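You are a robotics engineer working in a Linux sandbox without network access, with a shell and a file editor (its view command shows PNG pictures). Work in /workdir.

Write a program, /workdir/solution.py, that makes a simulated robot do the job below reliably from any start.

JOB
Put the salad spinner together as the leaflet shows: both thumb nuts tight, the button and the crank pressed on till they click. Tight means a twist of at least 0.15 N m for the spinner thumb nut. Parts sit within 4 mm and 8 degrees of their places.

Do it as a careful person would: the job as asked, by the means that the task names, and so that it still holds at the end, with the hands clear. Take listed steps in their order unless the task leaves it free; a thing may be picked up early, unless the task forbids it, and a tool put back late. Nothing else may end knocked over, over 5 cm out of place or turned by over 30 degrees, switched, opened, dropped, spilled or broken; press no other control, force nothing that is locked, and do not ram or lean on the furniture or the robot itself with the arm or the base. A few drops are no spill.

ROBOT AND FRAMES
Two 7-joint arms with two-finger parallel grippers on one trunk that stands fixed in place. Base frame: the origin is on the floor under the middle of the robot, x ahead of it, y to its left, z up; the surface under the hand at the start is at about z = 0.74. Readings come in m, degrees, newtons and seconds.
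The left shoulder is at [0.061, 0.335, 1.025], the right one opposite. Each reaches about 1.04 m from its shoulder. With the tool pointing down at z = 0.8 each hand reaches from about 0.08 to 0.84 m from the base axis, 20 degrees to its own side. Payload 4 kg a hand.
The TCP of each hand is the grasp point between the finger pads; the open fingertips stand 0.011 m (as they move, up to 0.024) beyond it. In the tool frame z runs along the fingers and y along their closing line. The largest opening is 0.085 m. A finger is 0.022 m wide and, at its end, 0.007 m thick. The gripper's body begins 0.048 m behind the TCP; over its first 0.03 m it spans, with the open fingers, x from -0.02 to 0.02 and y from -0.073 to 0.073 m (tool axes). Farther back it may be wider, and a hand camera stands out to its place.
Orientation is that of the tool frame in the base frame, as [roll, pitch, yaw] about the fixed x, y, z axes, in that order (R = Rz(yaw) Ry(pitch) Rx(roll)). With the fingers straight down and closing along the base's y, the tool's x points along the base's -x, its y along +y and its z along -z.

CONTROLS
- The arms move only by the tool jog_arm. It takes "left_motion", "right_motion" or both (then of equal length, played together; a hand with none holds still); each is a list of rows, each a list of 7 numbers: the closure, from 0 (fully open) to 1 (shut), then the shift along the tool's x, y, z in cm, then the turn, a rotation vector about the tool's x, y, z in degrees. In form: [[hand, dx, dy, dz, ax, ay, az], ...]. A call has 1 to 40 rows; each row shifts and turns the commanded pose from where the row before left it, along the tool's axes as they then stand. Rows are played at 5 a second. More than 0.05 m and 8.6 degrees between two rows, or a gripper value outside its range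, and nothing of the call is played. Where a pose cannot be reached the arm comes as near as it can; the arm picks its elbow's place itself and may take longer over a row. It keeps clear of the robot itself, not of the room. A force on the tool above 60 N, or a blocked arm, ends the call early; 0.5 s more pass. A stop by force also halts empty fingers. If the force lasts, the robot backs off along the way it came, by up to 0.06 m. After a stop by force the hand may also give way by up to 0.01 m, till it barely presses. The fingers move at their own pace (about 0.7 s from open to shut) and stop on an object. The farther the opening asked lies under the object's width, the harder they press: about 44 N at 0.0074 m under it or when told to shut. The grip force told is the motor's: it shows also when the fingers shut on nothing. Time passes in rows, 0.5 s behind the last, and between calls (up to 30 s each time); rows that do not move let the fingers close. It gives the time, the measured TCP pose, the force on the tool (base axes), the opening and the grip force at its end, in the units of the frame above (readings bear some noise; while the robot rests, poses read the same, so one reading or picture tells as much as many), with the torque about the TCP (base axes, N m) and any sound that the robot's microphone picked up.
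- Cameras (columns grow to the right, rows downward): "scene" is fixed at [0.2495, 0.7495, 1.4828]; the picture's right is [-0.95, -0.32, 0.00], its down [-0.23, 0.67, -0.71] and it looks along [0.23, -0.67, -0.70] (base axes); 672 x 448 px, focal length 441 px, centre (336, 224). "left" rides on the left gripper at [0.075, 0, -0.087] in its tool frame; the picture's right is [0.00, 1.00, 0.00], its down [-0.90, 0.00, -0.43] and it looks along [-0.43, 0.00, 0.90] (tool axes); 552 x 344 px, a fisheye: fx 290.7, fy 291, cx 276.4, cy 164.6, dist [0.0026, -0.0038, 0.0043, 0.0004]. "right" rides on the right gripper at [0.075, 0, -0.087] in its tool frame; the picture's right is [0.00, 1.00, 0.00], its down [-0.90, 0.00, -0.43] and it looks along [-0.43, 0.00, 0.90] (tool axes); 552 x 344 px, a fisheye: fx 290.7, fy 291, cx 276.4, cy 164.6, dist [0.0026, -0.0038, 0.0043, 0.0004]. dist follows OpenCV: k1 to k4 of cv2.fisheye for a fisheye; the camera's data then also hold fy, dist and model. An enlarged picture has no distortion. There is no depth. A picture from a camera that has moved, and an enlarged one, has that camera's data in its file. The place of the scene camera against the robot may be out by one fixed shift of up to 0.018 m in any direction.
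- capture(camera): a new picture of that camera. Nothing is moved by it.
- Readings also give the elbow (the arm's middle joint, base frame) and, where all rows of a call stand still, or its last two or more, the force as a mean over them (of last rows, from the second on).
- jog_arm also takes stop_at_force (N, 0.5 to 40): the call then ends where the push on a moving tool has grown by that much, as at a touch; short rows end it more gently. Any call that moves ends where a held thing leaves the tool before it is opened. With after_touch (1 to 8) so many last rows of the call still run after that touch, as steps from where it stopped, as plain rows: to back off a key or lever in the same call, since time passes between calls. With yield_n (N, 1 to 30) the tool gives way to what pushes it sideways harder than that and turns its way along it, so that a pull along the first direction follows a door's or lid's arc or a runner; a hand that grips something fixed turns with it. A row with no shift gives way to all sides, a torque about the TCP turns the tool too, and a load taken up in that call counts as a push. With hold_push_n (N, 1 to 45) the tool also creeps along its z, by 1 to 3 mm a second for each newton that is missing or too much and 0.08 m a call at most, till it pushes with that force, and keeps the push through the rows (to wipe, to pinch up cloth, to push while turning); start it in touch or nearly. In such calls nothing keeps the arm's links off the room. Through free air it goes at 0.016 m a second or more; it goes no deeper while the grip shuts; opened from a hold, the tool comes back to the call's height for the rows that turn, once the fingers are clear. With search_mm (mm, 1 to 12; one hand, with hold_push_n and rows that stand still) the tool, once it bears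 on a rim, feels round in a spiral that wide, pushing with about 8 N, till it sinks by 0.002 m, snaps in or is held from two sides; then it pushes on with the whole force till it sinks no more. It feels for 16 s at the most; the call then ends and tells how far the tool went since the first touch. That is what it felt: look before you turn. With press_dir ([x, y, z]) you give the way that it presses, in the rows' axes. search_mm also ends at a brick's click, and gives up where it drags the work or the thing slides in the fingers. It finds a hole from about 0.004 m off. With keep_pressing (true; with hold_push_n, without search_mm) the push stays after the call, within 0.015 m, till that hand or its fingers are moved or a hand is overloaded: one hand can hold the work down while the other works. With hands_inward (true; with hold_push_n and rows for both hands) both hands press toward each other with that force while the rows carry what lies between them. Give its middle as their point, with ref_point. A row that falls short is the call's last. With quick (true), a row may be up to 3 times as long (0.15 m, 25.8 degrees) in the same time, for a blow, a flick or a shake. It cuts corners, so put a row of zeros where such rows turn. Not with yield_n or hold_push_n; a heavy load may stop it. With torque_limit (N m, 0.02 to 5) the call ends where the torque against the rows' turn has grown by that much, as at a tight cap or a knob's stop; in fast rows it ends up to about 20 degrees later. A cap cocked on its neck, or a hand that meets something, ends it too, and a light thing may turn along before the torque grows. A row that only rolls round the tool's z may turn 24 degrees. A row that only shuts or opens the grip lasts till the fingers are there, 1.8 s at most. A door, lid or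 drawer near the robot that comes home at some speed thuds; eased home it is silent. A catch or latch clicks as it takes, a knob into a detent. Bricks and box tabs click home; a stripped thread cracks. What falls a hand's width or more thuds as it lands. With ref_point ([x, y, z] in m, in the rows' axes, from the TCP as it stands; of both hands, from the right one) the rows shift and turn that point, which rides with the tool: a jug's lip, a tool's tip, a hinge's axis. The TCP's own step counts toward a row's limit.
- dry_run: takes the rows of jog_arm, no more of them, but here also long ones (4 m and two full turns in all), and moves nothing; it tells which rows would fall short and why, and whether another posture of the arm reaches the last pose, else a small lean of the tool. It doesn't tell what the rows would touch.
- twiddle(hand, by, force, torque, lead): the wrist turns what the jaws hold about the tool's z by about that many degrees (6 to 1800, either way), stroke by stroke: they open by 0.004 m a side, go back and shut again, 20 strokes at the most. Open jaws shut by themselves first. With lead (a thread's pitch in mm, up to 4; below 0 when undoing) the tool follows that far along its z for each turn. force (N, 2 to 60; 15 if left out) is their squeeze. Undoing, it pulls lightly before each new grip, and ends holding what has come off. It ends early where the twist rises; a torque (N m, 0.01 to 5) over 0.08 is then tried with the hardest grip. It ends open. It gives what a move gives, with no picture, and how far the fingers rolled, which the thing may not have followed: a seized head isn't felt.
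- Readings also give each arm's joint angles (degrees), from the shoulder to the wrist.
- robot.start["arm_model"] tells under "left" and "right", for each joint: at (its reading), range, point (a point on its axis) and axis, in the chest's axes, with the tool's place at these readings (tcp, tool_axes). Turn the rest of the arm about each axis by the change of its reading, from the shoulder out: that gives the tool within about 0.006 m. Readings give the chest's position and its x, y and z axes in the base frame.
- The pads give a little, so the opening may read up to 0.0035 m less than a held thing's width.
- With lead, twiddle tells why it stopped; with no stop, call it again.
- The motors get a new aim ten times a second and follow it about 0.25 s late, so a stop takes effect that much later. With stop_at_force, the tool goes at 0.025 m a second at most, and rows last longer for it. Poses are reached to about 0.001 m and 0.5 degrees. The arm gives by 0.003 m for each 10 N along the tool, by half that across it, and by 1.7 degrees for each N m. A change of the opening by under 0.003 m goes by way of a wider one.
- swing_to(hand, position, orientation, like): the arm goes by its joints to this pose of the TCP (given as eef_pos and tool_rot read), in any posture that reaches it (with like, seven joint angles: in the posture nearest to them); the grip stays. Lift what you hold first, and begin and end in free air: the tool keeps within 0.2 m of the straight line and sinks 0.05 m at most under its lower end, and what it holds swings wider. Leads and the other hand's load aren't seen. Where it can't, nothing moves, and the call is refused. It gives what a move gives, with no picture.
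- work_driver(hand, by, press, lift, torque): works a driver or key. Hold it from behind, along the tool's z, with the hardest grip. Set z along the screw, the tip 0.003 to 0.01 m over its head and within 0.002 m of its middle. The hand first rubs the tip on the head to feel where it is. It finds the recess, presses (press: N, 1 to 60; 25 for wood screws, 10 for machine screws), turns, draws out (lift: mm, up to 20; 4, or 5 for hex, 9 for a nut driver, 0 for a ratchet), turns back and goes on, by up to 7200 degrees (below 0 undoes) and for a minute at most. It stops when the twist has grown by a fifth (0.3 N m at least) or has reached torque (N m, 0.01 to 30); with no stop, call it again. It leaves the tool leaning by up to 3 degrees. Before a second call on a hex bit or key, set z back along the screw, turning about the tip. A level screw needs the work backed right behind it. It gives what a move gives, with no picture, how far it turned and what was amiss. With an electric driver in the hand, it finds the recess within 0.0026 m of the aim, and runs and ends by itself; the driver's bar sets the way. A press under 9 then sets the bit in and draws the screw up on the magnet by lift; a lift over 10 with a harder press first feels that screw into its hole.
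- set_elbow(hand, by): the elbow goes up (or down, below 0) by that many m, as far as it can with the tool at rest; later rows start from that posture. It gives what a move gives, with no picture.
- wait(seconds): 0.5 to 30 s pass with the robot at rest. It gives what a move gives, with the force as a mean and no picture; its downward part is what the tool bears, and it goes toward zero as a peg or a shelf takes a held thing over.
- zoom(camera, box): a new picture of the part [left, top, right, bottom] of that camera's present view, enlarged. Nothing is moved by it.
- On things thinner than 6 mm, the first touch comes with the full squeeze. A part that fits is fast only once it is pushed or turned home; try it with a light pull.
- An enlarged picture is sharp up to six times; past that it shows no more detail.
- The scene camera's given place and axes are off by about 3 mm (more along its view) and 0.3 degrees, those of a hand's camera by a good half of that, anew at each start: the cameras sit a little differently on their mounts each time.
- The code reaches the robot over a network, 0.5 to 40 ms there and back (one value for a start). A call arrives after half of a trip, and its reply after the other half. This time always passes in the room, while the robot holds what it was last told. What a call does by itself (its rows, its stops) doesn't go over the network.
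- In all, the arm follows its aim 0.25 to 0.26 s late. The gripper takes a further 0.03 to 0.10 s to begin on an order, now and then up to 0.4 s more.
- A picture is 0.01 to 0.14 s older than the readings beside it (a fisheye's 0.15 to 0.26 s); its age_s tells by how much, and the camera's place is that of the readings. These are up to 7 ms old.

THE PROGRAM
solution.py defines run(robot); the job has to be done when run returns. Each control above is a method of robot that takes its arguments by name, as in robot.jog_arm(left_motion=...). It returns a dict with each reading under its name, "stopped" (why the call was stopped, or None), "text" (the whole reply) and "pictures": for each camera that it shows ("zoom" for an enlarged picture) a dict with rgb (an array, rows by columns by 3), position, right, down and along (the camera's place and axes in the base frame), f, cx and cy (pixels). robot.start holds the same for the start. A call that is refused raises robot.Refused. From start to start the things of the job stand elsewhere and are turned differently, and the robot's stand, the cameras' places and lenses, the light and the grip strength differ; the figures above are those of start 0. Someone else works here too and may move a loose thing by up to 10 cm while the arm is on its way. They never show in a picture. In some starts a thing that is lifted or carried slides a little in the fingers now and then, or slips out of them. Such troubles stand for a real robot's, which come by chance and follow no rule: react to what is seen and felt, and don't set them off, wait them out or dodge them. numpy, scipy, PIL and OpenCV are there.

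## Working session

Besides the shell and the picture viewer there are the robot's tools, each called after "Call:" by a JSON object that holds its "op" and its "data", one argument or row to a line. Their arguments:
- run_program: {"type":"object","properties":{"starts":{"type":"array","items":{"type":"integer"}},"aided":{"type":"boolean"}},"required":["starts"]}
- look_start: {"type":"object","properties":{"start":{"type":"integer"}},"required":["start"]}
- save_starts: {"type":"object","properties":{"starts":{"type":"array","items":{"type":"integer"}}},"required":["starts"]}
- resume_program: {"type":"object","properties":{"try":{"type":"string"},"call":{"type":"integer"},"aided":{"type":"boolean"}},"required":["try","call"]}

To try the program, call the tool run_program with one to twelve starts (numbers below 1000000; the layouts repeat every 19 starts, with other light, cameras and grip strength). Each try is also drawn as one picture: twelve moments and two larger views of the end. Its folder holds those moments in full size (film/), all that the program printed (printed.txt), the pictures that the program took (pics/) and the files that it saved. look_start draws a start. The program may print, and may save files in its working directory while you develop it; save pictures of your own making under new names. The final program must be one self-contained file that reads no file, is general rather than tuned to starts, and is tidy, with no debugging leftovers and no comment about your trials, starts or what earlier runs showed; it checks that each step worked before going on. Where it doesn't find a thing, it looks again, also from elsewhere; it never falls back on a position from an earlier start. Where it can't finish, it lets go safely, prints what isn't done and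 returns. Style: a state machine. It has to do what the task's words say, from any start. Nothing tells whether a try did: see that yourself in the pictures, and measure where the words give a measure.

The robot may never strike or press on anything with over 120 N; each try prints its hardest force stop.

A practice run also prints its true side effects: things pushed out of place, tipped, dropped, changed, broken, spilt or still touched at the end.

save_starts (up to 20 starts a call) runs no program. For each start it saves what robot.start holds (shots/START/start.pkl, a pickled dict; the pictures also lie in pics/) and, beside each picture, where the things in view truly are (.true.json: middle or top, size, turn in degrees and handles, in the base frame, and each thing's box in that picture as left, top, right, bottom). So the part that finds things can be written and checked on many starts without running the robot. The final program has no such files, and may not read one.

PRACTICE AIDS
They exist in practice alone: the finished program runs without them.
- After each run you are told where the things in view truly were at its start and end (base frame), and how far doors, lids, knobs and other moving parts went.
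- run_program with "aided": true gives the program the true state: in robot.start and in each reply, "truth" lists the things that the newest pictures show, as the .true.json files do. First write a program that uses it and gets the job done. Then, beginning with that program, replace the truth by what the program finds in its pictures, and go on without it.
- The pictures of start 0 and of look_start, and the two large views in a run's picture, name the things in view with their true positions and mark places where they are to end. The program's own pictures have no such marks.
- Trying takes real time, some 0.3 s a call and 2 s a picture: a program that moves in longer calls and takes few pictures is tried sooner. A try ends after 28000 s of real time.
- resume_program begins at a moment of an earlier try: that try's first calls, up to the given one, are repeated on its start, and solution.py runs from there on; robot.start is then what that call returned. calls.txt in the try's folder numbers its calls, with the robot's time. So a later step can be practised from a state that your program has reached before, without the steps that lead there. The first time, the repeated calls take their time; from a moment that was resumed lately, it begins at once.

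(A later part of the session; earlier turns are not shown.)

```bash
cd /workdir/dev; cat p1_geo.py p2_shapes.py
```

```text
"""Puts the salad spinner together as its leaflet shows.

The hand cameras find each part and measure its pose by fitting a model of it to their pictures. The nearer arm
picks it up (and stands it up first if it lies), measures it again in the fingers, and sets it in by touch.
A state machine (class Job) runs these steps, checks each of them and goes back where one did not work.
Lengths are in metres, except in the models of the parts and of the hand, which are in millimetres.
"""
import functools
import itertools
from typing import NamedTuple

import cv2
import numpy as np
from scipy.spatial.transform import Rotation

MM = 0.001
TABLE = 0.74
UP = np.array([0.0, 0.0, 1.0])
DOWN = np.diag([-1.0, 1.0, -1.0])


# ---------------------------------------------------------------- geometry

def unit(v):
    v = np.asarray(v, float)
    return v / (np.linalg.norm(v, axis=-1, keepdims=True) + 1e-12)


def rot(vector):
    """Rotation matrix of a rotation vector (radians)."""
    return cv2.Rodrigues(np.asarray(vector, float))[0]


def rotvec(R):
    return Rotation.from_matrix(R).as_rotvec()


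def about(axis, degrees):
    return rot(unit(axis) * np.radians(degrees))


def frame(R=None, p=(0, 0, 0)):
    T = np.eye(4)
    if R is not None:
        T[:3, :3] = R
    T[:3, 3] = p
    return T


def inv(T):
    return frame(T[:3, :3].T, -T[:3, :3].T @ T[:3, 3])


def apply(T, points):
    return np.asarray(points, float) @ T[:3, :3].T + T[:3, 3]


def shifted(T, by):
    return frame(T[:3, :3], T[:3, 3] + by)


def angle(a, b):
    return float(np.degrees(np.arccos(np.clip(unit(a) @ unit(b), -1, 1))))


def tilt(T):
    return angle(T[:3, 2], UP)


def heading(v):
    return float(np.degrees(np.arctan2(v[1], v[0])))


def wrap(degrees):
    return (degrees + 180) % 360 - 180


def level(degrees):
    return np.array([np.cos(np.radians(degrees)), np.sin(np.radians(degrees)), 0.0])


def swing(a, b):
    """The shortest rotation that takes direction a to direction b."""
    axis = np.cross(a, b)
    if np.linalg.norm(axis) < 1e-9:
        axis = np.cross(a, [0.6, 0.8, 0.1])
    return about(axis, angle(a, b))


def span(a, b):
    """Distance of two points seen from above."""
    return float(np.hypot(a[0] - b[0], a[1] - b[1]))


def tool_down(yaw):
    return about(UP, yaw) @ DOWN


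def circle(radius, z, at=(0, 0), count=48):
    a = np.arange(count) * 2 * np.pi / count
    return np.c_[at[0] + radius * np.cos(a), at[1] + radius * np.sin(a), np.full(count, z)]


class Turned:
    """A body of revolution, given by (radius, height) pairs; with a bore it is a tube."""

    def __init__(self, profile, at=(0, 0), bore=0.0, kind='plain'):
        self.profile = np.array(profile, float) * MM
        self.at, self.bore, self.kind = np.array(at, float) * MM, bore * MM, kind
        self.radius = self.profile[:, 0].max()
        self.low, self.high = self.profile[:, 1].min(), self.profile[:, 1].max()
        count = 96 if self.radius > 0.03 else 32
        self.corners = np.vstack([circle(r, z, self.at, count) for r, z in self.profile])

    def distance(self, P):
        radial = np.hypot(P[:, 0] - self.at[0], P[:, 1] - self.at[1])
        a = radial - np.interp(P[:, 2], self.profile[:, 1], self.profile[:, 0])
        if self.bore:
            a = np.maximum(a, self.bore - radial)
        b = np.maximum(self.low - P[:, 2], P[:, 2] - self.high)
        return np.hypot(np.maximum(a, 0), np.maximum(b, 0)) + np.minimum(np.maximum(a, b), 0)

    def hides(self, P, eye, margin):
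        """Which of the points P this body hides from the eye."""
        d, q = eye - P, P[:, :2] - self.at
        a = (d[:, :2] ** 2).sum(1) + 1e-14
        b = (q * d[:, :2]).sum(1)
        root = b * b - a * ((q * q).sum(1) - (self.radius + margin) ** 2)
        s = np.sqrt(np.maximum(root, 0))
        dz = np.where(np.abs(d[:, 2]) < 1e-9, 1e-9, d[:, 2])
        t0, t1 = (self.low - margin - P[:, 2]) / dz, (self.high + margin - P[:, 2]) / dz
        enter = np.maximum(np.maximum((-b - s) / a, np.minimum(t0, t1)), 0)
        leave = np.minimum(np.minimum((-b + s) / a, np.maximum(t0, t1)), 1)
        return (root > 0) & (enter < leave)

    def skin(self, step):
        """Points on the body's side."""
        heights = np.linspace(self.low, self.high, int((self.high - self.low) / step) + 2)
        count = int(2 * np.pi * self.radius / step) + 6
        return np.vstack([circle(self.radius, z, self.at, count) for z in heights])


class Block:
    """A box, given by its ranges along x, y and z."""
    bore = 0.0

    def __init__(self, xs, ys, zs, kind='plain'):
        self.lo, self.hi = np.sort(np.array([xs, ys, zs], float) * MM, axis=1).T
        self.kind = kind
        self.corners = np.array([[x, y, z] for x in xs for y in ys for z in zs], float) * MM

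    def distance(self, P):
        q = np.maximum(self.lo - P, P - self.hi)

    def hides(self, P, eye, margin):
        d = eye - P
        d = np.where(np.abs(d) < 1e-9, 1e-9, d)
        t0, t1 = (self.lo - margin - P) / d, (self.hi + margin - P) / d
        return np.maximum(np.minimum(t0, t1).max(1), 0) < np.minimum(np.maximum(t0, t1).min(1), 1)

    def skin(self, step):
        """Points on the box's faces."""
        ticks = [np.linspace(a, b, int((b - a) / step) + 2) for a, b in zip(self.lo, self.hi)]
        P = np.stack(np.meshgrid(*ticks), -1).reshape(-1, 3)
        return P[((P == self.lo) | (P == self.hi)).any(1)]


def peg(radius, low, high, chamfer=0.0, **more):
    top = [(radius, high - chamfer), (radius - chamfer, high)] if chamfer else [(radius, high)]
    return Turned([(radius, low)] + top, **more)


def ring(radius, z, at=(0, 0)):
    """A circular edge that shows from above."""
    return circle(radius * MM, z * MM, np.array(at) * MM, 96 if radius > 30 else 32)


def rectangle(xs, ys, z):
    return np.array([(xs[0], ys[0], z), (xs[1], ys[0], z), (xs[1], ys[1], z), (xs[0], ys[1], z)], float) * MM


# ---------------------------------------------------------------- the parts

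class Handle(NamedTuple):
    """An upright stretch of a part that the fingers can close on, and the height for the fingertips on it."""
    width: float
    low: float
    high: float
    tips: float
    at: tuple = (0, 0)
    flat: bool = False


class Shape:
    """A rigid thing. Its frame has the origin in the middle of its foot, and z upward as it sits in the spinner.

    bodies: convex pieces whose outlines show. Their kind is 'plain', 'toothed' (the outline is ragged),
        'white' (not of the thing's colour) or 'faint' (the outline is of no use).
    edges: further edges on its upper side, or on its foot.
    solids: what the hand has to keep clear of, where that differs from the bodies.
    socket: whether a blind hole in the foot is all that tells its two ends apart.
    piece_of: the shapes that it is a piece of.
    """

    def __init__(self, name, colour, bodies, edges=(), solids=None, handles=(), round_=True, socket=False,
                 piece_of=()):
        self.name, self.colour, self.bodies, self.edges = name, colour, bodies, list(edges)
        self.solids = bodies if solids is None else solids
        self.handles, self.round, self.socket, self.piece_of = handles, round_, socket, (self, *piece_of)
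        self.corners = np.vstack([body.corners for body in self.solids + bodies] + self.edges)
        low, high = self.corners.min(0), self.corners.max(0)
        self.height, self.middle = high[2], (low + high) / 2
        self.size = 2 * np.linalg.norm(self.corners - self.middle, axis=1).max()

    def centre(self, T):
        return apply(T, self.middle)

    def lowest(self, T):
        return apply(T, self.corners)[:, 2].min()

    def flipped(self, T):
        return T @ frame(about([1, 0, 0], 180), [0, 0, self.height])


def gear(name, colour, radius, bore):
    bodies = [peg(radius, 0, 7.4, kind='toothed'), peg(7.5, 7.4, 17.3)]
    return Shape(name, colour, bodies, [ring(7.5, 17.3), ring(bore, 17.3), ring(bore, 0)],
                 handles=[Handle(15, 7.4, 17.3, 9)])


STUDS = [(-56, 0), (13, 17)]
LID_PEGS = ([peg(4.5, 10, 30.5, at=at) for at in STUDS] + [peg(3, 30.5, 46, 1, at=at) for at in STUDS]
            + [peg(3, 10, 25.7, 0.6, at=(x, 0)) for x in (22, 54)] + [peg(9.5, 10, 17, at=(-24, 0))])

BOWL = Shape('bowl', None, [peg(2.5, 3, 16, 0.8)], [ring(85, 100), ring(82.2, 100)],
             [peg(85, 0, 100, bore=82), peg(85, 0, 3), peg(2.5, 0, 16)])
BUSH = Shape('pivot bush', 'dark', [peg(8, 0, 16, 1)], [ring(7, 16), ring(8, 0), ring(3, 0)],
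             handles=[Handle(16, 0, 15, 7.5)], socket=True)
BASKET = Shape('basket', None, [peg(14, 2, 17)], [ring(75.5, 78), ring(73, 78)],
               [peg(75.5, 0, 78, bore=72.5), peg(75, 0, 2.5), peg(14, 0, 17)], [Handle(28, 2.5, 17, 6.5)])
DISC = Shape('drive disc', 'yellow', [peg(76.6, 5.8, 8.2), peg(12, 8.2, 17.5), peg(4.5, 17.5, 42, 1.8)],
             solids=[peg(72.5, 0, 6), peg(76.6, 5.8, 8.2), peg(12, 8.2, 17.5), peg(4.5, 17.5, 42)],
             handles=[Handle(9, 17.5, 40, 20)])
LID = Shape('lid', 'green', LID_PEGS, [ring(88, 22), ring(85, 22), ring(7, 17, (-24, 0))],
            LID_PEGS + [peg(88, 7, 22, bore=85), peg(85, 0, 10)],
            [Handle(9, 10, 30.5, 14.5, STUDS[1])], round_=False)
LID_OUTLINE = Shape('lid', 'green', [peg(88, 8, 22)])
PINION = gear('red pinion', 'red', 10.2, 5)
IDLER = gear('blue idler gear', 'blue', 12, 3.55)
CRANK_GEAR = Shape('orange crank gear', 'orange',
                   [peg(20, 0, 7.4, kind='toothed'), peg(9, 7.4, 17), peg(5.5, 17, 40, 1.4)],
                   [ring(9, 17), ring(4.1, 40), ring(3.55, 0)], handles=[Handle(11, 17, 38.5, 21)])
PLUNGER = Shape('brake plunger', 'purple', [peg(6.5, 0, 17.7), peg(4, 17.7, 36, 1)], [ring(3, 36)],
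                handles=[Handle(8, 17.7, 35, 20.5), Handle(13, 0, 17.7, 9)])
COVER = Shape('gear cover', None, [Block((-67, 79), (-26, 26), (0, 23), kind='faint')],
              [rectangle((-67, 79), (-26, 26), 23), ring(4.85, 23, (-24, 0)), ring(6, 23, (54, 0))]
              + [ring(3.65, 23, at) for at in STUDS],
              handles=[Handle(52, 0, 23, 9, (6, 0), flat=True)], round_=False)
NUT = Shape('thumb nut', 'dark', [peg(12.5, 2, 14)], [ring(12.2, 14), ring(3.3, 14), ring(3.3, 0)],
            handles=[Handle(25, 2, 14, 7)])
BUTTON = Shape('brake button', 'red', [peg(8, 0, 14, 1)], [ring(7, 14), ring(8, 0), ring(4.2, 0)],
               handles=[Handle(16, 0, 13, 6)], socket=True)
CRANK = Shape('crank', 'green',
              [peg(9.5, 0, 21.7, 1), Block((7.5, 50), (-6.2, 6.2), (15.8, 20.6)),
               Turned([(5.6, 20.6), (10, 26.4), (10, 43), (7, 46)], at=(43.3, 0), kind='white')],
              handles=[Handle(19, 0, 20.7, 7), Handle(20, 26.4, 43, 28, (43.3, 0))], round_=False)
CRANK_AT_REST = about([0, 1, 0], 21.5)

STUD = Shape('stud', None, [peg(3, 34, 46, 1)], [ring(2, 46)], piece_of=[LID])
BARE_LID = Shape('bare lid', None, LID_PEGS, LID.edges, round_=False, piece_of=[LID])
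COVERED_LID = Shape('covered lid', None, [], LID.edges[:2] + [edge + UP * 10.7 * MM for edge in COVER.edges],
                    round_=False, piece_of=[LID, COVER])

BOARD_PEGS = [peg(3.5, 8, 24, at=(-110, -125)), peg(3, 8, 24, at=(-50, -125)), peg(10, 8, 18, at=(90, -122)),
              peg(5.5, 8, 24, at=(100, 62)), peg(7.5, 8, 24, at=(100, 19))]
BOARD = Shape('board', None, [Block((-150, 150), (-160, 160), (0, 8), kind='faint')],
              [rectangle((-150, 150), (-160, 160), 8)], round_=False)
PEGS = Shape('pegs', None, BOARD_PEGS, round_=False)

LOOKALIKES = {BUSH: NUT, NUT: BUSH, PINION: BUTTON, BUTTON: PINION}


class Step(NamedTuple):
    """One step of the leaflet.

    seat: where the part's foot goes, in the spinner's frame (the bowl's foot, x along the lid's row of gears).
    entry, rest: how far above that the part first meets what it goes on, and where it comes to rest by itself.
    onto: what it goes on, with its place, where that is worth measuring by itself.
    finish: 'screw' or 'press' where setting the part down is not all.
    """
    shape: Shape
    seat: tuple
    entry: float
    rest: float = 0.0
    onto: tuple = None
    finish: str = None
    turn: float = 0.0

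    def pose(self, spinner):
        return spinner @ frame(about(UP, self.turn), np.array(self.seat) * MM)


LID_HEIGHT = 93
STEPS = [
    Step(BUSH, (0, 0, 4), 12),
    Step(BASKET, (0, 0, 7), 13),
    Step(DISC, (0, 0, 79), 7, onto=(BASKET, (0, 0, 7))),
    Step(LID, (0, 0, LID_HEIGHT), 21, onto=(DISC, (0, 0, 79))),
    Step(PINION, (0, 0, 103), 18, onto=(DISC, (0, 0, 79))),
    Step(IDLER, (22, 0, 103), 16),
    Step(CRANK_GEAR, (54, 0, 103), 16),
    Step(PLUNGER, (-24, 0, 103), 7),
    Step(COVER, (0, 0, 103.7), 19),
    *(Step(NUT, (*at, 127), 12, 6, (STUD, (*at, LID_HEIGHT)), 'screw') for at in STUDS),
    Step(BUTTON, (-24, 0, 131), 8, 1.3, (PLUNGER, (-24, 0, 103)), 'press'),
    Step(CRANK, (54, 0, 128.5), 14.5, 3.8, (CRANK_GEAR, (54, 0, 103)), 'press', -90),
]


def finger_blocks(gap):
    """The two fingers with their links, in the tool's frame (gap in metres)."""
    h, t = gap / MM / 2, reach_of_tips(gap) / MM
    blocks = []
    for s in (-1, 1):
        blocks += [Block((-11, 11), (s * h, s * (h + 7)), (t - 37.5, t)),
                   Block((-9, 9), (s * (h + 7), s * (h + 14)), (t - 37.5, t - 7)),
                   Block((-14, 14), (s * (h + 1), s * (h + 22)), (t - 52, t - 30)),
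                   Block((-20, 20), (s * (h + 1), s * (h + 34)), (t - 62, t - 41)),
                   Block((-20, 20), (0, s * (64 + h / 4.5)), (-95, -48))]
    return blocks


def reach_of_tips(gap):
    """How far the fingertips stand beyond the TCP at an opening."""
    return float(np.interp(gap, [0, 0.025, 0.0425, 0.059, 0.073, 0.085], [24, 23.8, 22, 18.9, 15, 10.6])) * MM


WRIST_SKIN = np.vstack([peg(39, -150, -78).skin(0.015), peg(48, -330, -150).skin(0.025),
                        Block((57, 94), (-16, 16), (-106, -72)).skin(0.008),
                        Block((40, 85), (-48, 48), (-185, -145)).skin(0.025)])


@functools.lru_cache(None)
def hand_skin(shut, opened):
    """Points all over the hand (in the tool's frame) as it works between two openings, and a margin for each."""
    blocks = zip(finger_blocks(opened) + finger_blocks(shut)[::5], [2.5, 3.5, 5, 7, 10] * 2 + [2.5] * 2)
    P = np.vstack([block.skin(step * MM) for block, step in blocks] + [WRIST_SKIN])
    return P, np.clip(0.0065 - 0.06 * P[:, 2], 0.005, 0.02)
```

```bash
cd /workdir/dev; cat p3_vision.py
```

```text
# ---------------------------------------------------------------- pictures

HUES = {'red': (-25, 14, 0.38), 'orange': (15, 29, 0.55), 'yellow': (37, 58, 0.5),
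        'green': (72, 160, 0.24), 'blue': (195, 240, 0.25), 'purple': (250, 348, 0.18)}


def disk(radius):
    size = 2 * max(int(round(radius)), 1) + 1
    return cv2.getStructuringElement(cv2.MORPH_ELLIPSE, (size, size))


def paint(image, uv, value):
    """Fills the convex hull of some pixel positions."""
    hull = cv2.convexHull(np.round(np.clip(uv, -2e4, 2e4) * 8).astype(np.int32))
    cv2.fillConvexPoly(image, hull, value, shift=3)


def sample(image, uv):
    uv = np.atleast_2d(uv).astype(np.float32)
    grid = uv if uv.ndim == 3 else uv[None]
    values = cv2.remap(image, grid[..., 0], grid[..., 1], cv2.INTER_LINEAR, borderMode=cv2.BORDER_REPLICATE)
    return values if uv.ndim == 3 else values[0]


def told_place(picture):
    u, _, vt = np.linalg.svd(np.array([picture['right'], picture['down'], picture['along']], float).T)
    return frame(u @ vt, picture['position'])


class Camera:
    """The lens of a picture at some place; `blind` marks the pixels that the hand and its load cover."""

    def __init__(self, picture, T):
        self.f = np.array([picture['f'], picture.get('fy', picture['f'])], float)
        self.c = np.array([picture['cx'], picture['cy']], float) - 0.5
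        self.dist = picture['dist'] if picture.get('model') == 'fisheye' else None
        self.height, self.width = picture['rgb'].shape[:2]
        self.blind = np.zeros((self.height, self.width), np.uint8)
        self.T = T

    @property
    def eye(self):
        return self.T[:3, 3]

    def bend(self, t):
        k = self.dist
        return t * (1 + k[0] * t ** 2 + k[1] * t ** 4 + k[2] * t ** 6 + k[3] * t ** 8)

    def project(self, P):
        Q = (np.asarray(P, float) - self.eye) @ self.T[:3, :3]
        if self.dist is None:
            return Q[..., :2] / np.maximum(Q[..., 2:], 1e-3) * self.f + self.c
        r = np.hypot(Q[..., 0], Q[..., 1]) + 1e-12
        return Q[..., :2] * (self.bend(np.arctan2(r, Q[..., 2])) / r)[..., None] * self.f + self.c

    def ray(self, uv):
        q = (np.asarray(uv, float) - self.c) / self.f
        if self.dist is None:
            return unit(np.append(q, 1.0)) @ self.T[:3, :3].T
        r = np.linalg.norm(q) + 1e-12
        t = r * r / self.bend(r)
        return np.append(q / r * np.sin(t), np.cos(t)) @ self.T[:3, :3].T

    def on_level(self, uv, z):
        d = self.ray(uv)
        return self.eye + np.multiply.outer((z - self.eye[2]) / min(d[2], -1e-3), d)

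    def scale(self, P):
        """Pixels per metre at a point."""
        return self.f[0] / np.linalg.norm(P - self.eye)

    def cover(self, bodies, T):
        for body in bodies:
            paint(self.blind, self.project(apply(T, body.corners if self.dist is None else body.skin(0.02))), 1)

    def sees(self, uv):
        inside = ((uv > 2) & (uv < [self.width - 3, self.height - 3])).all(-1)
        u, v = np.moveaxis(np.where(inside[..., None], uv + 0.5, 0).astype(int), -1, 0)
        return inside & (self.blind[v, u] == 0)


class View(Camera):
    """A picture, with its camera's place corrected by its calibration. `screens` are things that may hide others."""

    def __init__(self, picture, correction):
        self.told = told_place(picture)
        super().__init__(picture, self.told @ correction)
        self.rgb = np.ascontiguousarray(picture['rgb'], np.uint8)
        self.masks, self.screens = {}, []

    def tones(self):
        """The picture, smoothed, and with the shades brought up."""
        return np.sqrt(cv2.GaussianBlur(self.rgb.astype(np.float32), (0, 0), 0.9) + 10) * 20

    def mask(self, colour):
        """The pixels of a colour; 'dark' is what is much darker than all around it."""
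        if colour not in self.masks:
            rgb = cv2.GaussianBlur(self.rgb.astype(np.float32) / 255, (0, 0), 1.2 if self.dist is None else 0.5)
            hue, saturation, value = cv2.split(cv2.cvtColor(rgb, cv2.COLOR_RGB2HSV))
            if colour == 'dark':
                shrink = min(1.0, 600 * max(self.eye[2] - TABLE - 0.03, 0.1) / self.f[0])
                small = cv2.resize(value, None, fx=shrink, fy=shrink, interpolation=cv2.INTER_AREA)
                around = cv2.morphologyEx(cv2.medianBlur(small, 3), cv2.MORPH_CLOSE, disk(11))
                mask = value < 0.58 * cv2.resize(around, value.shape[::-1])
            else:
                low, high, least = HUES[colour]
                mask = ((hue - low) % 360 < high - low) & (saturation > least) & (value > 0.07)
            self.masks[colour] = (mask & (self.blind == 0)).astype(np.uint8)
        return self.masks[colour]

    def blob(self, shape, P):
        """The patch of a shape's colour near the point P, with its gaps filled; None where there is none."""
        scale, mask = self.scale(P), self.mask(shape.colour)
        if shape.colour == 'dark' and self.dist is None:
            mask = cv2.morphologyEx(mask, cv2.MORPH_OPEN, disk(1.6 * MM * scale))
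        mask = cv2.morphologyEx(mask, cv2.MORPH_CLOSE, disk(min(2.5 * MM * scale, 14)))
        u, v = self.project(P)
        reach = (0.5 * shape.size + 0.004) * scale
        best, most = None, 0.02 * (shape.size * scale) ** 2
        for line in cv2.findContours(mask, cv2.RETR_EXTERNAL, cv2.CHAIN_APPROX_SIMPLE)[0]:
            area = cv2.contourArea(line) + len(line) / 2
            if most < area < 2 * (shape.size * scale) ** 2:
                worth = area * (1 + min(cv2.pointPolygonTest(line, (u, v), True), 0) / reach)
                if worth > most:
                    best, most = line, worth
        return None if best is None else cv2.drawContours(np.zeros_like(mask), [best], 0, 1, -1)


# ---------------------------------------------------------------- fitting shapes to pictures

def along_loop(P, uv, spacing):
    """Evenly spaced points of a closed line, with their normals in the picture."""
    step, run = np.roll(uv, -1, 0) - uv, np.roll(P, -1, 0) - P
    length = np.linalg.norm(step, axis=1) + 1e-9
    ends = np.cumsum(length)
    count = int(np.clip(ends[-1] / spacing, 12, 200))
    s = (np.arange(count) + 0.5) * ends[-1] / count
    i = np.searchsorted(ends, s)
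    share = 1 - (ends[i] - s) / length[i]
    return P[i] + run[i] * share[:, None], step[i][:, ::-1] * [1, -1] / length[i, None]


def contour(shape, T, view):
    """The edges of a shape that a view shows.

    Gives their points, their outward normals in the picture, which of them border the shape's patch of colour,
    and which of them are crisp.
    """
    eye = apply(inv(T), view.eye)
    spacing = 7 if view.dist is None else 3
    lines, owners = [], []
    for k, body in enumerate(shape.bodies):
        if body.kind != 'faint':
            uv = view.project(apply(T, body.corners))
            hull = cv2.convexHull(uv.astype(np.float32), returnPoints=False)[:, 0]
            lines.append(along_loop(body.corners[hull], uv[hull], spacing))
            owners.append(k)
    for edge in shape.edges:
        if unit(eye - edge[0])[2] * (1 if edge[0, 2] else -1) > 0.15:
            lines.append(along_loop(edge, view.project(apply(T, edge)), spacing))
            owners.append(-1)
    if not lines:
        return np.zeros((0, 3)), np.zeros((0, 2)), np.zeros(0, bool), np.zeros(0, bool)
    P, n = np.vstack([line[0] for line in lines]), np.vstack([line[1] for line in lines])
    owner = np.repeat(owners, [len(line[0]) for line in lines])
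    kind = np.array([body.kind for body in shape.bodies] + ['edge'])[owner]
    keep, border = view.sees(view.project(apply(T, P))), (kind == 'plain') | (kind == 'toothed')
    behind = P + unit(P - eye) * shape.size
    for k, body in enumerate(shape.bodies):
        keep &= (owner == k) | ~body.hides(P, eye, -0.15 * MM)
        if shape.colour and body.kind != 'white':
            border &= (owner == k) | ~body.hides(behind, eye, -0.15 * MM)
    P = apply(T, P)
    for thing in view.screens:
        if thing.shape not in shape.piece_of:
            Q, eye = apply(inv(thing.T), P), apply(inv(thing.T), view.eye)
            for solid in thing.shape.solids:
                keep &= bool(solid.bore) | ~solid.hides(Q, eye, -0.3 * MM)
    return P[keep], n[keep], border[keep], kind[keep] != 'toothed'


def strongest_edges(view, uv, n, reach):
    """Along each normal: the offset of the best edge within reach (pixels), and how clear it is (0 to 1)."""
    half = int(np.ceil(reach)) + 3
    s = np.arange(-half, half + 1.0)
    line = uv[:, None] + s[None, :, None] * n[:, None]
    side = n[:, None, ::-1] * [1.5, -1.5]
    profile = sum(sample(view.tones, line + k * side) for k in (-1, 0, 1)) / 3
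    slope = np.linalg.norm(profile[:, 2:] - profile[:, :-2], axis=2)
    s = s[1:-1]
    peak = np.zeros_like(slope, bool)
    peak[:, 2:-2] = (slope[:, 2:-2] >= slope[:, 1:-3]) & (slope[:, 2:-2] > slope[:, 3:-1])
    score = peak * np.sqrt(slope) * np.exp(-0.5 * (s / reach) ** 2)
    i = np.clip(score.argmax(1), 2, len(s) - 3)
    rows = np.arange(len(uv))
    a, b, c = slope[rows, i - 1], slope[rows, i], slope[rows, i + 1]
    offset = s[i] + np.clip(0.5 * (a - c) / np.minimum(a - 2 * b + c, -1e-6), -0.5, 0.5)
    return offset, np.clip((b - 2) / 10, 0, 1) * (score.max(1) > 0)


def border_distance(blob):
    """For each pixel, how far outside a patch it lies (below 0 inside)."""
    outside, inside = (cv2.distanceTransform(m, cv2.DIST_L2, 5) for m in (1 - blob, blob))
    return np.where(blob > 0, 0.5 - inside, outside - 0.5).astype(np.float32)


def edge_rows(view, P, n, pivot):
    """How far points move along their normals in a view (pixels) for a shift, and for a turn about the pivot."""
    uv = view.project(P)
    slope = np.stack([((view.project(P + 1e-5 * e) - uv) * n).sum(1) / 1e-5 for e in np.eye(3)], 1)
    return np.c_[slope, np.cross(P - pivot, slope)]


def misfits(shape, T, view, reach, border=None, rough=False):
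    """Contour points with their normals, how far off the picture shows them (pixels), and weights.

    The border of the colour patch stands in for ragged edges; a rough fit goes by that border alone.
    """
    P, n, outer, crisp = contour(shape, T, view)
    if len(P) == 0:
        return P, n, np.zeros(0), np.zeros(0)
    uv = view.project(P)
    if rough:
        offset, weight = np.zeros(len(P)), np.zeros(len(P))
    else:
        offset, weight = strongest_edges(view, uv, n, max(reach * view.scale(shape.centre(T)), 2.0))
        weight *= crisp
    if border is not None:
        use = outer & (rough | ~crisp)
        offset[use], weight[use] = -sample(border, uv)[use], 1.0
    return P, n, offset, weight


def robust_step(A, r, weight, width, stiffness, pull):
    """Least squares with a prior (stiffness, pull), in which residuals far over their width count little."""
    x = np.zeros(A.shape[1])
    for _ in range(4):
        w = weight / (1 + ((r - A @ x) / width) ** 2) / (2 * width) ** 2
        x = np.linalg.solve((A.T * w) @ A + stiffness, (A.T * w) @ r + stiffness @ pull)
    return x


def moved(T, pivot, x):
    """T turned about a point by x[3:] and shifted by x[:3]."""
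    R = rot(x[3:])
    return frame(R, pivot - R @ pivot + x[:3]) @ T


def slack(shifts, turns, axes=np.eye(3)):
    """A prior: how far a pose may be off along (mm) and about (degrees) some axes."""
    K = np.zeros((6, 6))
    K[:3, :3] = axes @ np.diag((np.array(shifts) * MM) ** -2.0) @ axes.T
    K[3:, 3:] = axes @ np.diag(np.radians(turns) ** -2.0) @ axes.T
    return K


FREE = slack((15, 15, 10), (25, 25, 25))
LEVEL = slack((15, 15, 10), (0.01, 0.01, 25))


def refine(shape, T, views, reaches, prior=FREE, borders=None, rough=False, about_pose=None):
    """Moves a pose till the shape's edges lie on those in the views; reaches (mm) are the search ranges in turn."""
    home = T if about_pose is None else about_pose
    for reach in np.array(reaches) * MM:
        pivot, terms = shape.centre(T), []
        for view, border in zip(views, borders or [None] * len(views)):
            P, n, offset, weight = misfits(shape, T, view, reach, border, rough)
            width = max(0.4 * reach * view.scale(pivot), 1.0)
            terms.append((edge_rows(view, P, n, pivot), offset, weight, np.full(len(P), width)))
        pull = np.r_[shape.centre(home) - pivot, rotvec(home[:3, :3] @ T[:3, :3].T)]
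        T = moved(T, pivot, robust_step(*(np.concatenate(column) for column in zip(*terms)), prior, pull))
    return T


def agreement(shape, T, views, within=0.3):
    """The share of a shape's crisp edges that the views show in their places (within mm), and their number."""
    found, count = 0.0, 0
    for view in views:
        P, n, _, crisp = contour(shape, T, view)
        if crisp.any():
            width = max(within * MM * view.scale(shape.centre(T)), 1.0)
            offset, weight = strongest_edges(view, view.project(P[crisp]), n[crisp], 2.5 * width)
            found += (np.minimum(2 * weight, 1) * np.exp(-0.5 * (offset / width) ** 2)).sum()
            count += int(crisp.sum())
    return found / (count + 8), count


def presence(shape, T, views):
    """How surely the views show a shape at a pose (0 to 1), going by its edges and by the colour within them."""
    if shape.colour in HUES:
        shown = []
        for view in views:
            P, n, _, crisp = contour(shape, T, view)
            inward = view.project(P) - n * MM * view.scale(shape.centre(T))
            shown.append(sample(view.mask(shape.colour), inward[crisp]) if crisp.any() else [])
        if np.sum(np.concatenate(shown)) < 0.3 * len(np.concatenate(shown)):
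            return 0.0
    return agreement(shape, T, views, 0.45)[0]


def best_fit(shape, starts, views, prior, reaches=(2, 1.3, 0.8, 0.5)):
    """Refines some poses of a shape; gives the presence of the best one, and that pose."""
    poses = [refine(shape, T, views, reaches, prior) for T in starts]
    return max(((presence(shape, T, views), T) for T in poses), key=lambda pair: pair[0])


class Patch:
    """A shape's patch of colour in a view, cut out small for comparing it with drawn outlines."""
    SIDE = 72

    def __init__(self, shape, view, blob, P):
        self.shape, self.view, self.blob = shape, view, blob
        rows, columns = np.nonzero(blob)
        self.middle = np.array([columns.mean(), rows.mean()])
        self.zoom = self.SIDE / (1.7 * shape.size * view.scale(P))
        ticks = (np.arange(self.SIDE) - self.SIDE / 2) / self.zoom
        grid = np.stack(np.meshgrid(ticks, ticks), -1) + self.middle
        self.open = view.sees(grid)
        self.seen = (sample(blob.astype(np.float32), grid) > 0.5) & self.open

    def border(self):
        return border_distance(self.blob)

    def drawn(self, T):
        image, eye = np.zeros((self.SIDE, self.SIDE), np.uint8), apply(inv(T), self.view.eye)
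        for body in sorted(self.shape.bodies, key=lambda b: -np.linalg.norm(b.corners.mean(0) - eye)):
            uv = (self.view.project(apply(T, body.corners)) - self.middle) * self.zoom + self.SIDE / 2
            paint(image, uv, int(body.kind != 'white'))
        return (image > 0) & self.open

    def overlap(self, T):
        drawn = self.drawn(T)
        return (drawn & self.seen).sum() / max((drawn | self.seen).sum(), 1)

    def miss(self, T):
        """How far the drawn outline's middle lies from that of the patch (pixels of the view)."""
        rows, columns = np.nonzero(self.drawn(T))
        if len(rows) == 0:
            return np.zeros(2)
        return (np.array([columns.mean(), rows.mean()]) - self.SIDE / 2) / self.zoom


def meeting_point(lines, near):
    """The point nearest to some (origin, direction) lines; where they leave it open, nearest to `near`."""
    A, b = 1e-3 * np.eye(3), 1e-3 * near
    for origin, d in lines:
        across = np.eye(3) - np.outer(d, d)
        A, b = A + across, b + across @ origin
    return np.linalg.solve(A, b)


def attitudes(shape):
    """The ways in which a shape may stand or lie."""
    if shape is CRANK:
        rests = [np.eye(3), CRANK_AT_REST, about([0, 1, 0], 38), about([0, 1, 0], 209),
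                 about([1, 0, 0], 90), about([1, 0, 0], -90)]
        return [about(UP, yaw) @ R for R in rests for yaw in range(0, 360, 18)]
    if shape.size > 0.1:
        return [np.eye(3)]
    tilts = [(0, 1), (20, 6), (42, 10), (66, 12), (90, 14)]
    if len(shape.bodies) > 1:
        tilts += [(114, 12), (138, 8), (160, 5), (180, 1)]
    return [about(level(360 * k / count), degrees) for degrees, count in tilts for k in range(count)]


def poses_by_colour(shape, views, P, keep=3):
    """Fits a coloured shape near P to its patches in the views. Gives (overlap, pose) pairs and the patches."""
    blobs = [(view, view.blob(shape, P)) for view in views]
    patches = [Patch(shape, view, blob, P) for view, blob in blobs if blob is not None]
    if len(patches) < min(2, len(views)):
        return [], patches
    P = meeting_point([(p.view.eye, p.view.ray(p.middle)) for p in patches], P)
    tried = []
    for R in attitudes(shape):
        T = frame(R, P - R @ shape.middle)
        lines = [(p.view.eye, p.view.ray(p.view.project(P) - p.miss(T))) for p in patches]
        T = shifted(T, meeting_point(lines, P) - P)
        tried.append((np.mean([p.overlap(T) for p in patches]) + 0.02 * (tilt(T) < 1), T))
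    views, borders = [p.view for p in patches], [p.border for p in patches]
    axes, starts = 2 if shape.round else slice(3), []
    for _, T in sorted(tried, key=lambda pair: -pair[0]):
        if len(starts) < keep and all(np.linalg.norm((T - S)[:3, axes]) > 0.5 for S in starts):
            starts.append(T)
    poses = [refine(shape, T, views, (4, 3, 2, 1.5), borders=borders, rough=True) for T in starts]
    if shape.round:
        poses.append(refine(shape, tried[0][1], views, (4, 3, 2, 1.5), LEVEL, borders, rough=True))
    return sorted(((np.mean([p.overlap(T) for p in patches]), T) for T in poses), key=lambda pair: -pair[0]), patches


def hollowness(shape, T, views):
    """How much darker the middle of a part's foot looks than its rim; None where no view shows the foot."""
    found = []
    for view in views:
        facing = -unit(view.eye - T[:3, 3]) @ T[:3, 2]
        if facing > 0.14:
            hole, rim = (sample(view.rgb, view.project(apply(T, ring(r, 0)))).mean(1) for r in (2, 6))
            found.append((facing, 1 - np.percentile(hole, 30) / (np.median(rim) + 1)))
    return max(found)[1] if found else None


def upside_down(shape, T, views):
    """Whether the views show a part's socket at the end that T takes for its head."""
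    if not shape.socket:
        return False
    foot, head = (hollowness(shape, S, views) for S in (T, shape.flipped(T)))
    return (0.22 if head is None else head) > (0.22 if foot is None else foot)


def levelled(shape, T):
    return moved(T, shape.centre(T), np.r_[0, 0, 0, rotvec(swing(T[:3, 2], UP))])


def polish(shape, T, views, reaches, borders=None):
    """Refines a pose; one that is all but level is taken to stand flat."""
    if tilt(T) < 0.1 and shape.size < 0.1:
        T = refine(shape, T, views, reaches, LEVEL, borders)
    T = refine(shape, T, views, reaches, borders=borders)
    if tilt(T) < 0.17 / shape.size:
        T = refine(shape, levelled(shape, T), views, reaches[-2:], LEVEL, borders)
    return T


def measure(shape, T, views):
    """The pose of a loose part from enlarged pictures, given about where it is: (quality from 0 to 1, pose)."""
    if shape is LID:
        return measure_lid(T, views)
    if shape.colour is None:
        starts = [T] if shape.round else [T, T @ frame(about(UP, 180), 2 * shape.middle * [1, 1, 0])]
        starts = [shifted(S, [0, 0, dz]) for S in starts for dz in (0, -0.005, 0.005)]
        poses = [polish(shape, S, views, (8, 6, 4, 3, 2, 1.2, 0.8, 0.5)) for S in starts]
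        return max(((agreement(shape, S, views, 0.5)[0], S) for S in poses), key=lambda pair: pair[0])
    poses, patches = poses_by_colour(shape, views, shape.centre(T), 7)
    if not poses:
        return 0.0, T

    trust = 0.35 if shape.colour == 'dark' else 0.6

    def rated(S):
        S = polish(shape, S, [p.view for p in patches], (2, 1.3, 0.8, 0.5), [p.border for p in patches])
        fit = trust * np.mean([p.overlap(S) for p in patches]) + (1 - trust) * agreement(shape, S, views)[0]
        resting = tilt(S) < 1 or abs(tilt(S) - 90) < 4
        return fit + 0.02 * resting - 10 * max(0.0, TABLE - 0.004 - shape.lowest(S)), S

    starts = [S for overlap, S in poses if overlap > poses[0][0] - 0.12]
    if shape.colour == 'dark':
        starts += [shape.flipped(S) for S in starts if tilt(S) > 45 and shape.socket]
        starts = [shifted(S, UP * rise) for S in starts for rise in (0, 0.003, 0.006)]
    quality, T = max(map(rated, starts), key=lambda pair: pair[0])
    nudges = [moved(T, apply(T, [0, 0, 0.006]), np.r_[0, 0, 0, level(a) * 0.22]) for a in range(0, 360, 60)]
    quality, T = max([(quality, T), *map(rated, nudges)], key=lambda pair: pair[0])
    if upside_down(shape, T, views):
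        T = polish(shape, shape.flipped(T), views, (0.7, 0.5))
    return quality, T


def measure_lid(T, views):
    poses, _ = poses_by_colour(LID_OUTLINE, views, LID.centre(T))
    if poses and poses[0][0] > 0.8:
        T = poses[0][1]
    rim, pegs = Shape('rim', None, [], LID.edges[:2]), Shape('pegs', None, LID.bodies, LID.edges[2:])
    T = refine(rim, T, views, (3, 2, 1, 0.7))
    turned = [T @ frame(about(UP, yaw)) for yaw in range(0, 360, 4)]
    turned.sort(key=lambda S: -agreement(pegs, S, views, 0.8)[0])
    poses = [polish(LID, S, views, (2.5, 1.5, 1, 0.7, 0.5)) for S in turned[:4]]
    T = max(poses, key=lambda S: agreement(pegs, S, views)[0])
    return agreement(LID, T, views, 0.5)[0], T


def adjust_mount(shape, T, views, correction, reaches, borders=None):
    """Refines a pose together with the correction of the camera's place on its mount."""
    prior = np.zeros((12, 12))
    prior[:6, :6], prior[6:, 6:] = FREE, slack((1.5, 1.5, 1.5), (0.2, 0.2, 0.2))
    for reach in np.array(reaches) * MM:
        pivot, terms = shape.centre(T), []
        for view, border in zip(views, borders or [None] * len(views)):
            P, n, offset, weight = misfits(shape, T, view, reach, border, border is not None)
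            own, axes = -edge_rows(view, P, n, view.eye), view.T[:3, :3]
            rows = np.c_[edge_rows(view, P, n, pivot), own[:, :3] @ axes, own[:, 3:] @ axes]
            terms.append((rows, offset, weight, np.full(len(P), max(0.4 * reach * view.scale(pivot), 1.5))))
        pull = np.r_[np.zeros(6), -correction[:3, 3], -rotvec(correction[:3, :3])]
        x = robust_step(*(np.concatenate(column) for column in zip(*terms)), prior, pull)
        T, correction = moved(T, pivot, x[:6]), correction @ frame(rot(x[9:]), x[6:9])
        for view in views:
            view.T = view.told @ correction
    return T, correction


def calibration(shape, T, views):
    """How a hand's camera sits on its mount, from views of the disc or the lid from several sides; None if unclear."""
    outline = LID_OUTLINE if shape is LID else shape
    poses, patches = poses_by_colour(outline, views, shape.centre(T))
    if len(patches) < len(views):
        return None
    T, correction = adjust_mount(outline, poses[0][1], views, np.eye(4), (6, 4, 3, 2, 1.5), [p.border for p in patches])
    T, correction = adjust_mount(shape, measure(shape, T, views)[1], views, correction, (1.5, 1, 0.7, 0.5, 0.4, 0.4))
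    return correction if min(agreement(shape, T, [view], 0.5)[0] for view in views) > 0.5 else None


# ---------------------------------------------------------------- finding things on the table

WORK_AREA = np.array([[0.16, -0.76], [0.86, 0.76]])


def nearest_views(views, P, count):
    seeing = [view for view in views if view.sees(view.project(P + ring(8, 0)[::8])).all()]
    return sorted(seeing, key=lambda view: np.linalg.norm(view.eye - P))[:count]


def spots_by_colour(shape, views, top):
    """Points below the height `top` where several views show a patch of the shape's colour and size."""
    heights = np.arange(TABLE + 0.004, top, 0.004)
    soft = [cv2.GaussianBlur(view.mask(shape.colour).astype(np.float32), (0, 0), 1.5) for view in views]
    spots = []
    for view in views:
        _, _, stats, middles = cv2.connectedComponentsWithStats(view.mask(shape.colour))
        for (_, _, width, height, area), uv in zip(stats[1:], middles[1:]):
            line = view.on_level(uv, heights)
            size = shape.size * view.scale(line[2])
            if not (0.035 * size ** 2 < area and max(width, height) < 1.9 * size
                    and (WORK_AREA[0] < line[2, :2]).all() and (line[2, :2] < WORK_AREA[1]).all()):
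                continue
            votes, voters = np.zeros(len(line)), np.full(len(line), 0.5)
            for other, image in zip(views, soft):
                if other is not view:
                    seen = other.sees(other.project(line)) * (np.linalg.norm(line - other.eye, axis=1) < 0.62)
                    votes, voters = votes + seen * sample(image, other.project(line)), voters + seen
            score = votes / voters - 0.5 * np.abs(heights - TABLE - 0.014)
            spots.append((score.max() * min(1.0, area / (0.2 * size ** 2)), line[score.argmax()]))
    distinct = []
    for score, P in sorted(spots, key=lambda pair: -pair[0]):
        if score > 0.08 and all(span(P, Q) > 0.55 * shape.size for Q in distinct):
            distinct.append(P)
    return distinct


def edge_map(views, z, step):
    """The work area from above at one height: the edges' strengths, with their directions doubled (two layers)."""
    xs, ys = (np.arange(a, b, step) for a, b in WORK_AREA.T)
    grid = np.stack([*np.meshgrid(xs, ys, indexing='ij'), np.full((len(xs), len(ys)), z)], -1)
    total, count = np.zeros(grid.shape[:2], np.complex64), np.full(grid.shape[:2], 0.3, np.float32)
    for view in views:
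        uv = view.project(grid)
        weight = cv2.erode(view.sees(uv).astype(np.float32), disk(2))
        weight *= ((view.eye[2] - z) / np.linalg.norm(grid - view.eye, axis=-1)) ** 4
        image = sample(view.tones, uv)
        square = ((np.gradient(image, axis=0) + 1j * np.gradient(image, axis=1)) ** 2).sum(2)
        total += weight * square / (np.abs(square) + 6)
        count += weight
    total /= count
    return [cv2.GaussianBlur(np.ascontiguousarray(layer), (0, 0), 0.8) for layer in (total.real, total.imag)]


def spots_by_edges(shape, views, floor, count):
    """Level poses of a shape standing at about the height `floor`, where the views show the outline of its top."""
    step, loop = (0.004 if shape.size > 0.3 else 0.002), shape.edges[0]
    layers = edge_map(views, floor + loop[0, 2], step)
    half = int(shape.size / 2 / step) + 2
    best, yaws = np.full(layers[0].shape, -1, np.float32), np.zeros(layers[0].shape)
    for yaw in [0] if shape.round else np.arange(0, 180, 2 if shape.size > 0.3 else 4):
        flat = ((loop - shape.middle) @ about(UP, yaw).T)[:, :2] / step + half
        at, n = along_loop(flat, flat, 1.0)
        kernel = np.zeros((2 * half + 1, 2 * half + 1), np.complex64)
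        np.add.at(kernel, tuple(np.round(at).astype(int).T), (n[:, 0] + 1j * n[:, 1]) ** 2 / len(n))
        score = sum(cv2.filter2D(layer, -1, np.ascontiguousarray(part), borderType=cv2.BORDER_CONSTANT)
                    for layer, part in zip(layers, (kernel.real, kernel.imag)))
        yaws[score > best] = yaw
        best = np.maximum(best, score)
    found = []
    for _ in range(count):
        i, j = np.unravel_index(best.argmax(), best.shape)
        R = about(UP, yaws[i, j])
        middle = np.r_[WORK_AREA[0] + np.array([i, j]) * step, floor]
        found.append((float(best[i, j]), frame(R, middle - R @ shape.middle * [1, 1, 0])))
        cv2.circle(best, (int(j), int(i)), int(0.3 * shape.size / step), -1, -1)
    return found


def sightings(shape, views, taken, top=TABLE + 0.06):
    """Likely poses of a shape in some whole pictures, best first; `taken(P)` tells where it need not be sought."""
    found = []
    if shape.colour is None:
        for floor in np.arange(TABLE + 0.004, top - 0.03, 0.03) if shape is not BOWL else [TABLE]:
            for score, T in spots_by_edges(shape, views, floor, 6):
                near = nearest_views(views, shape.centre(T), 3)
                if score > 0.1 and near and not taken(shape.centre(T)):
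                    T = refine(shape, T, near, (6, 4, 3), slack((5, 5, 4), (3, 3, 3)))
                    found.append((score + 0.3 * agreement(shape, T, near)[0], T))
    else:
        outline = LID_OUTLINE if shape is LID else shape
        for P in [P for P in spots_by_colour(outline, views, top) if not taken(P)][:6]:
            near = nearest_views(views, P, 3)
            for overlap, T in poses_by_colour(outline, near, P, 1)[0] if near else []:
                above = outline.lowest(T) - TABLE
                if overlap > 0.4 and above > -0.015:
                    found.append((overlap - 4 * max(0.0, above - 0.014) * (top < TABLE + 0.1), T))
    return sorted(found, key=lambda pair: -pair[0])
```

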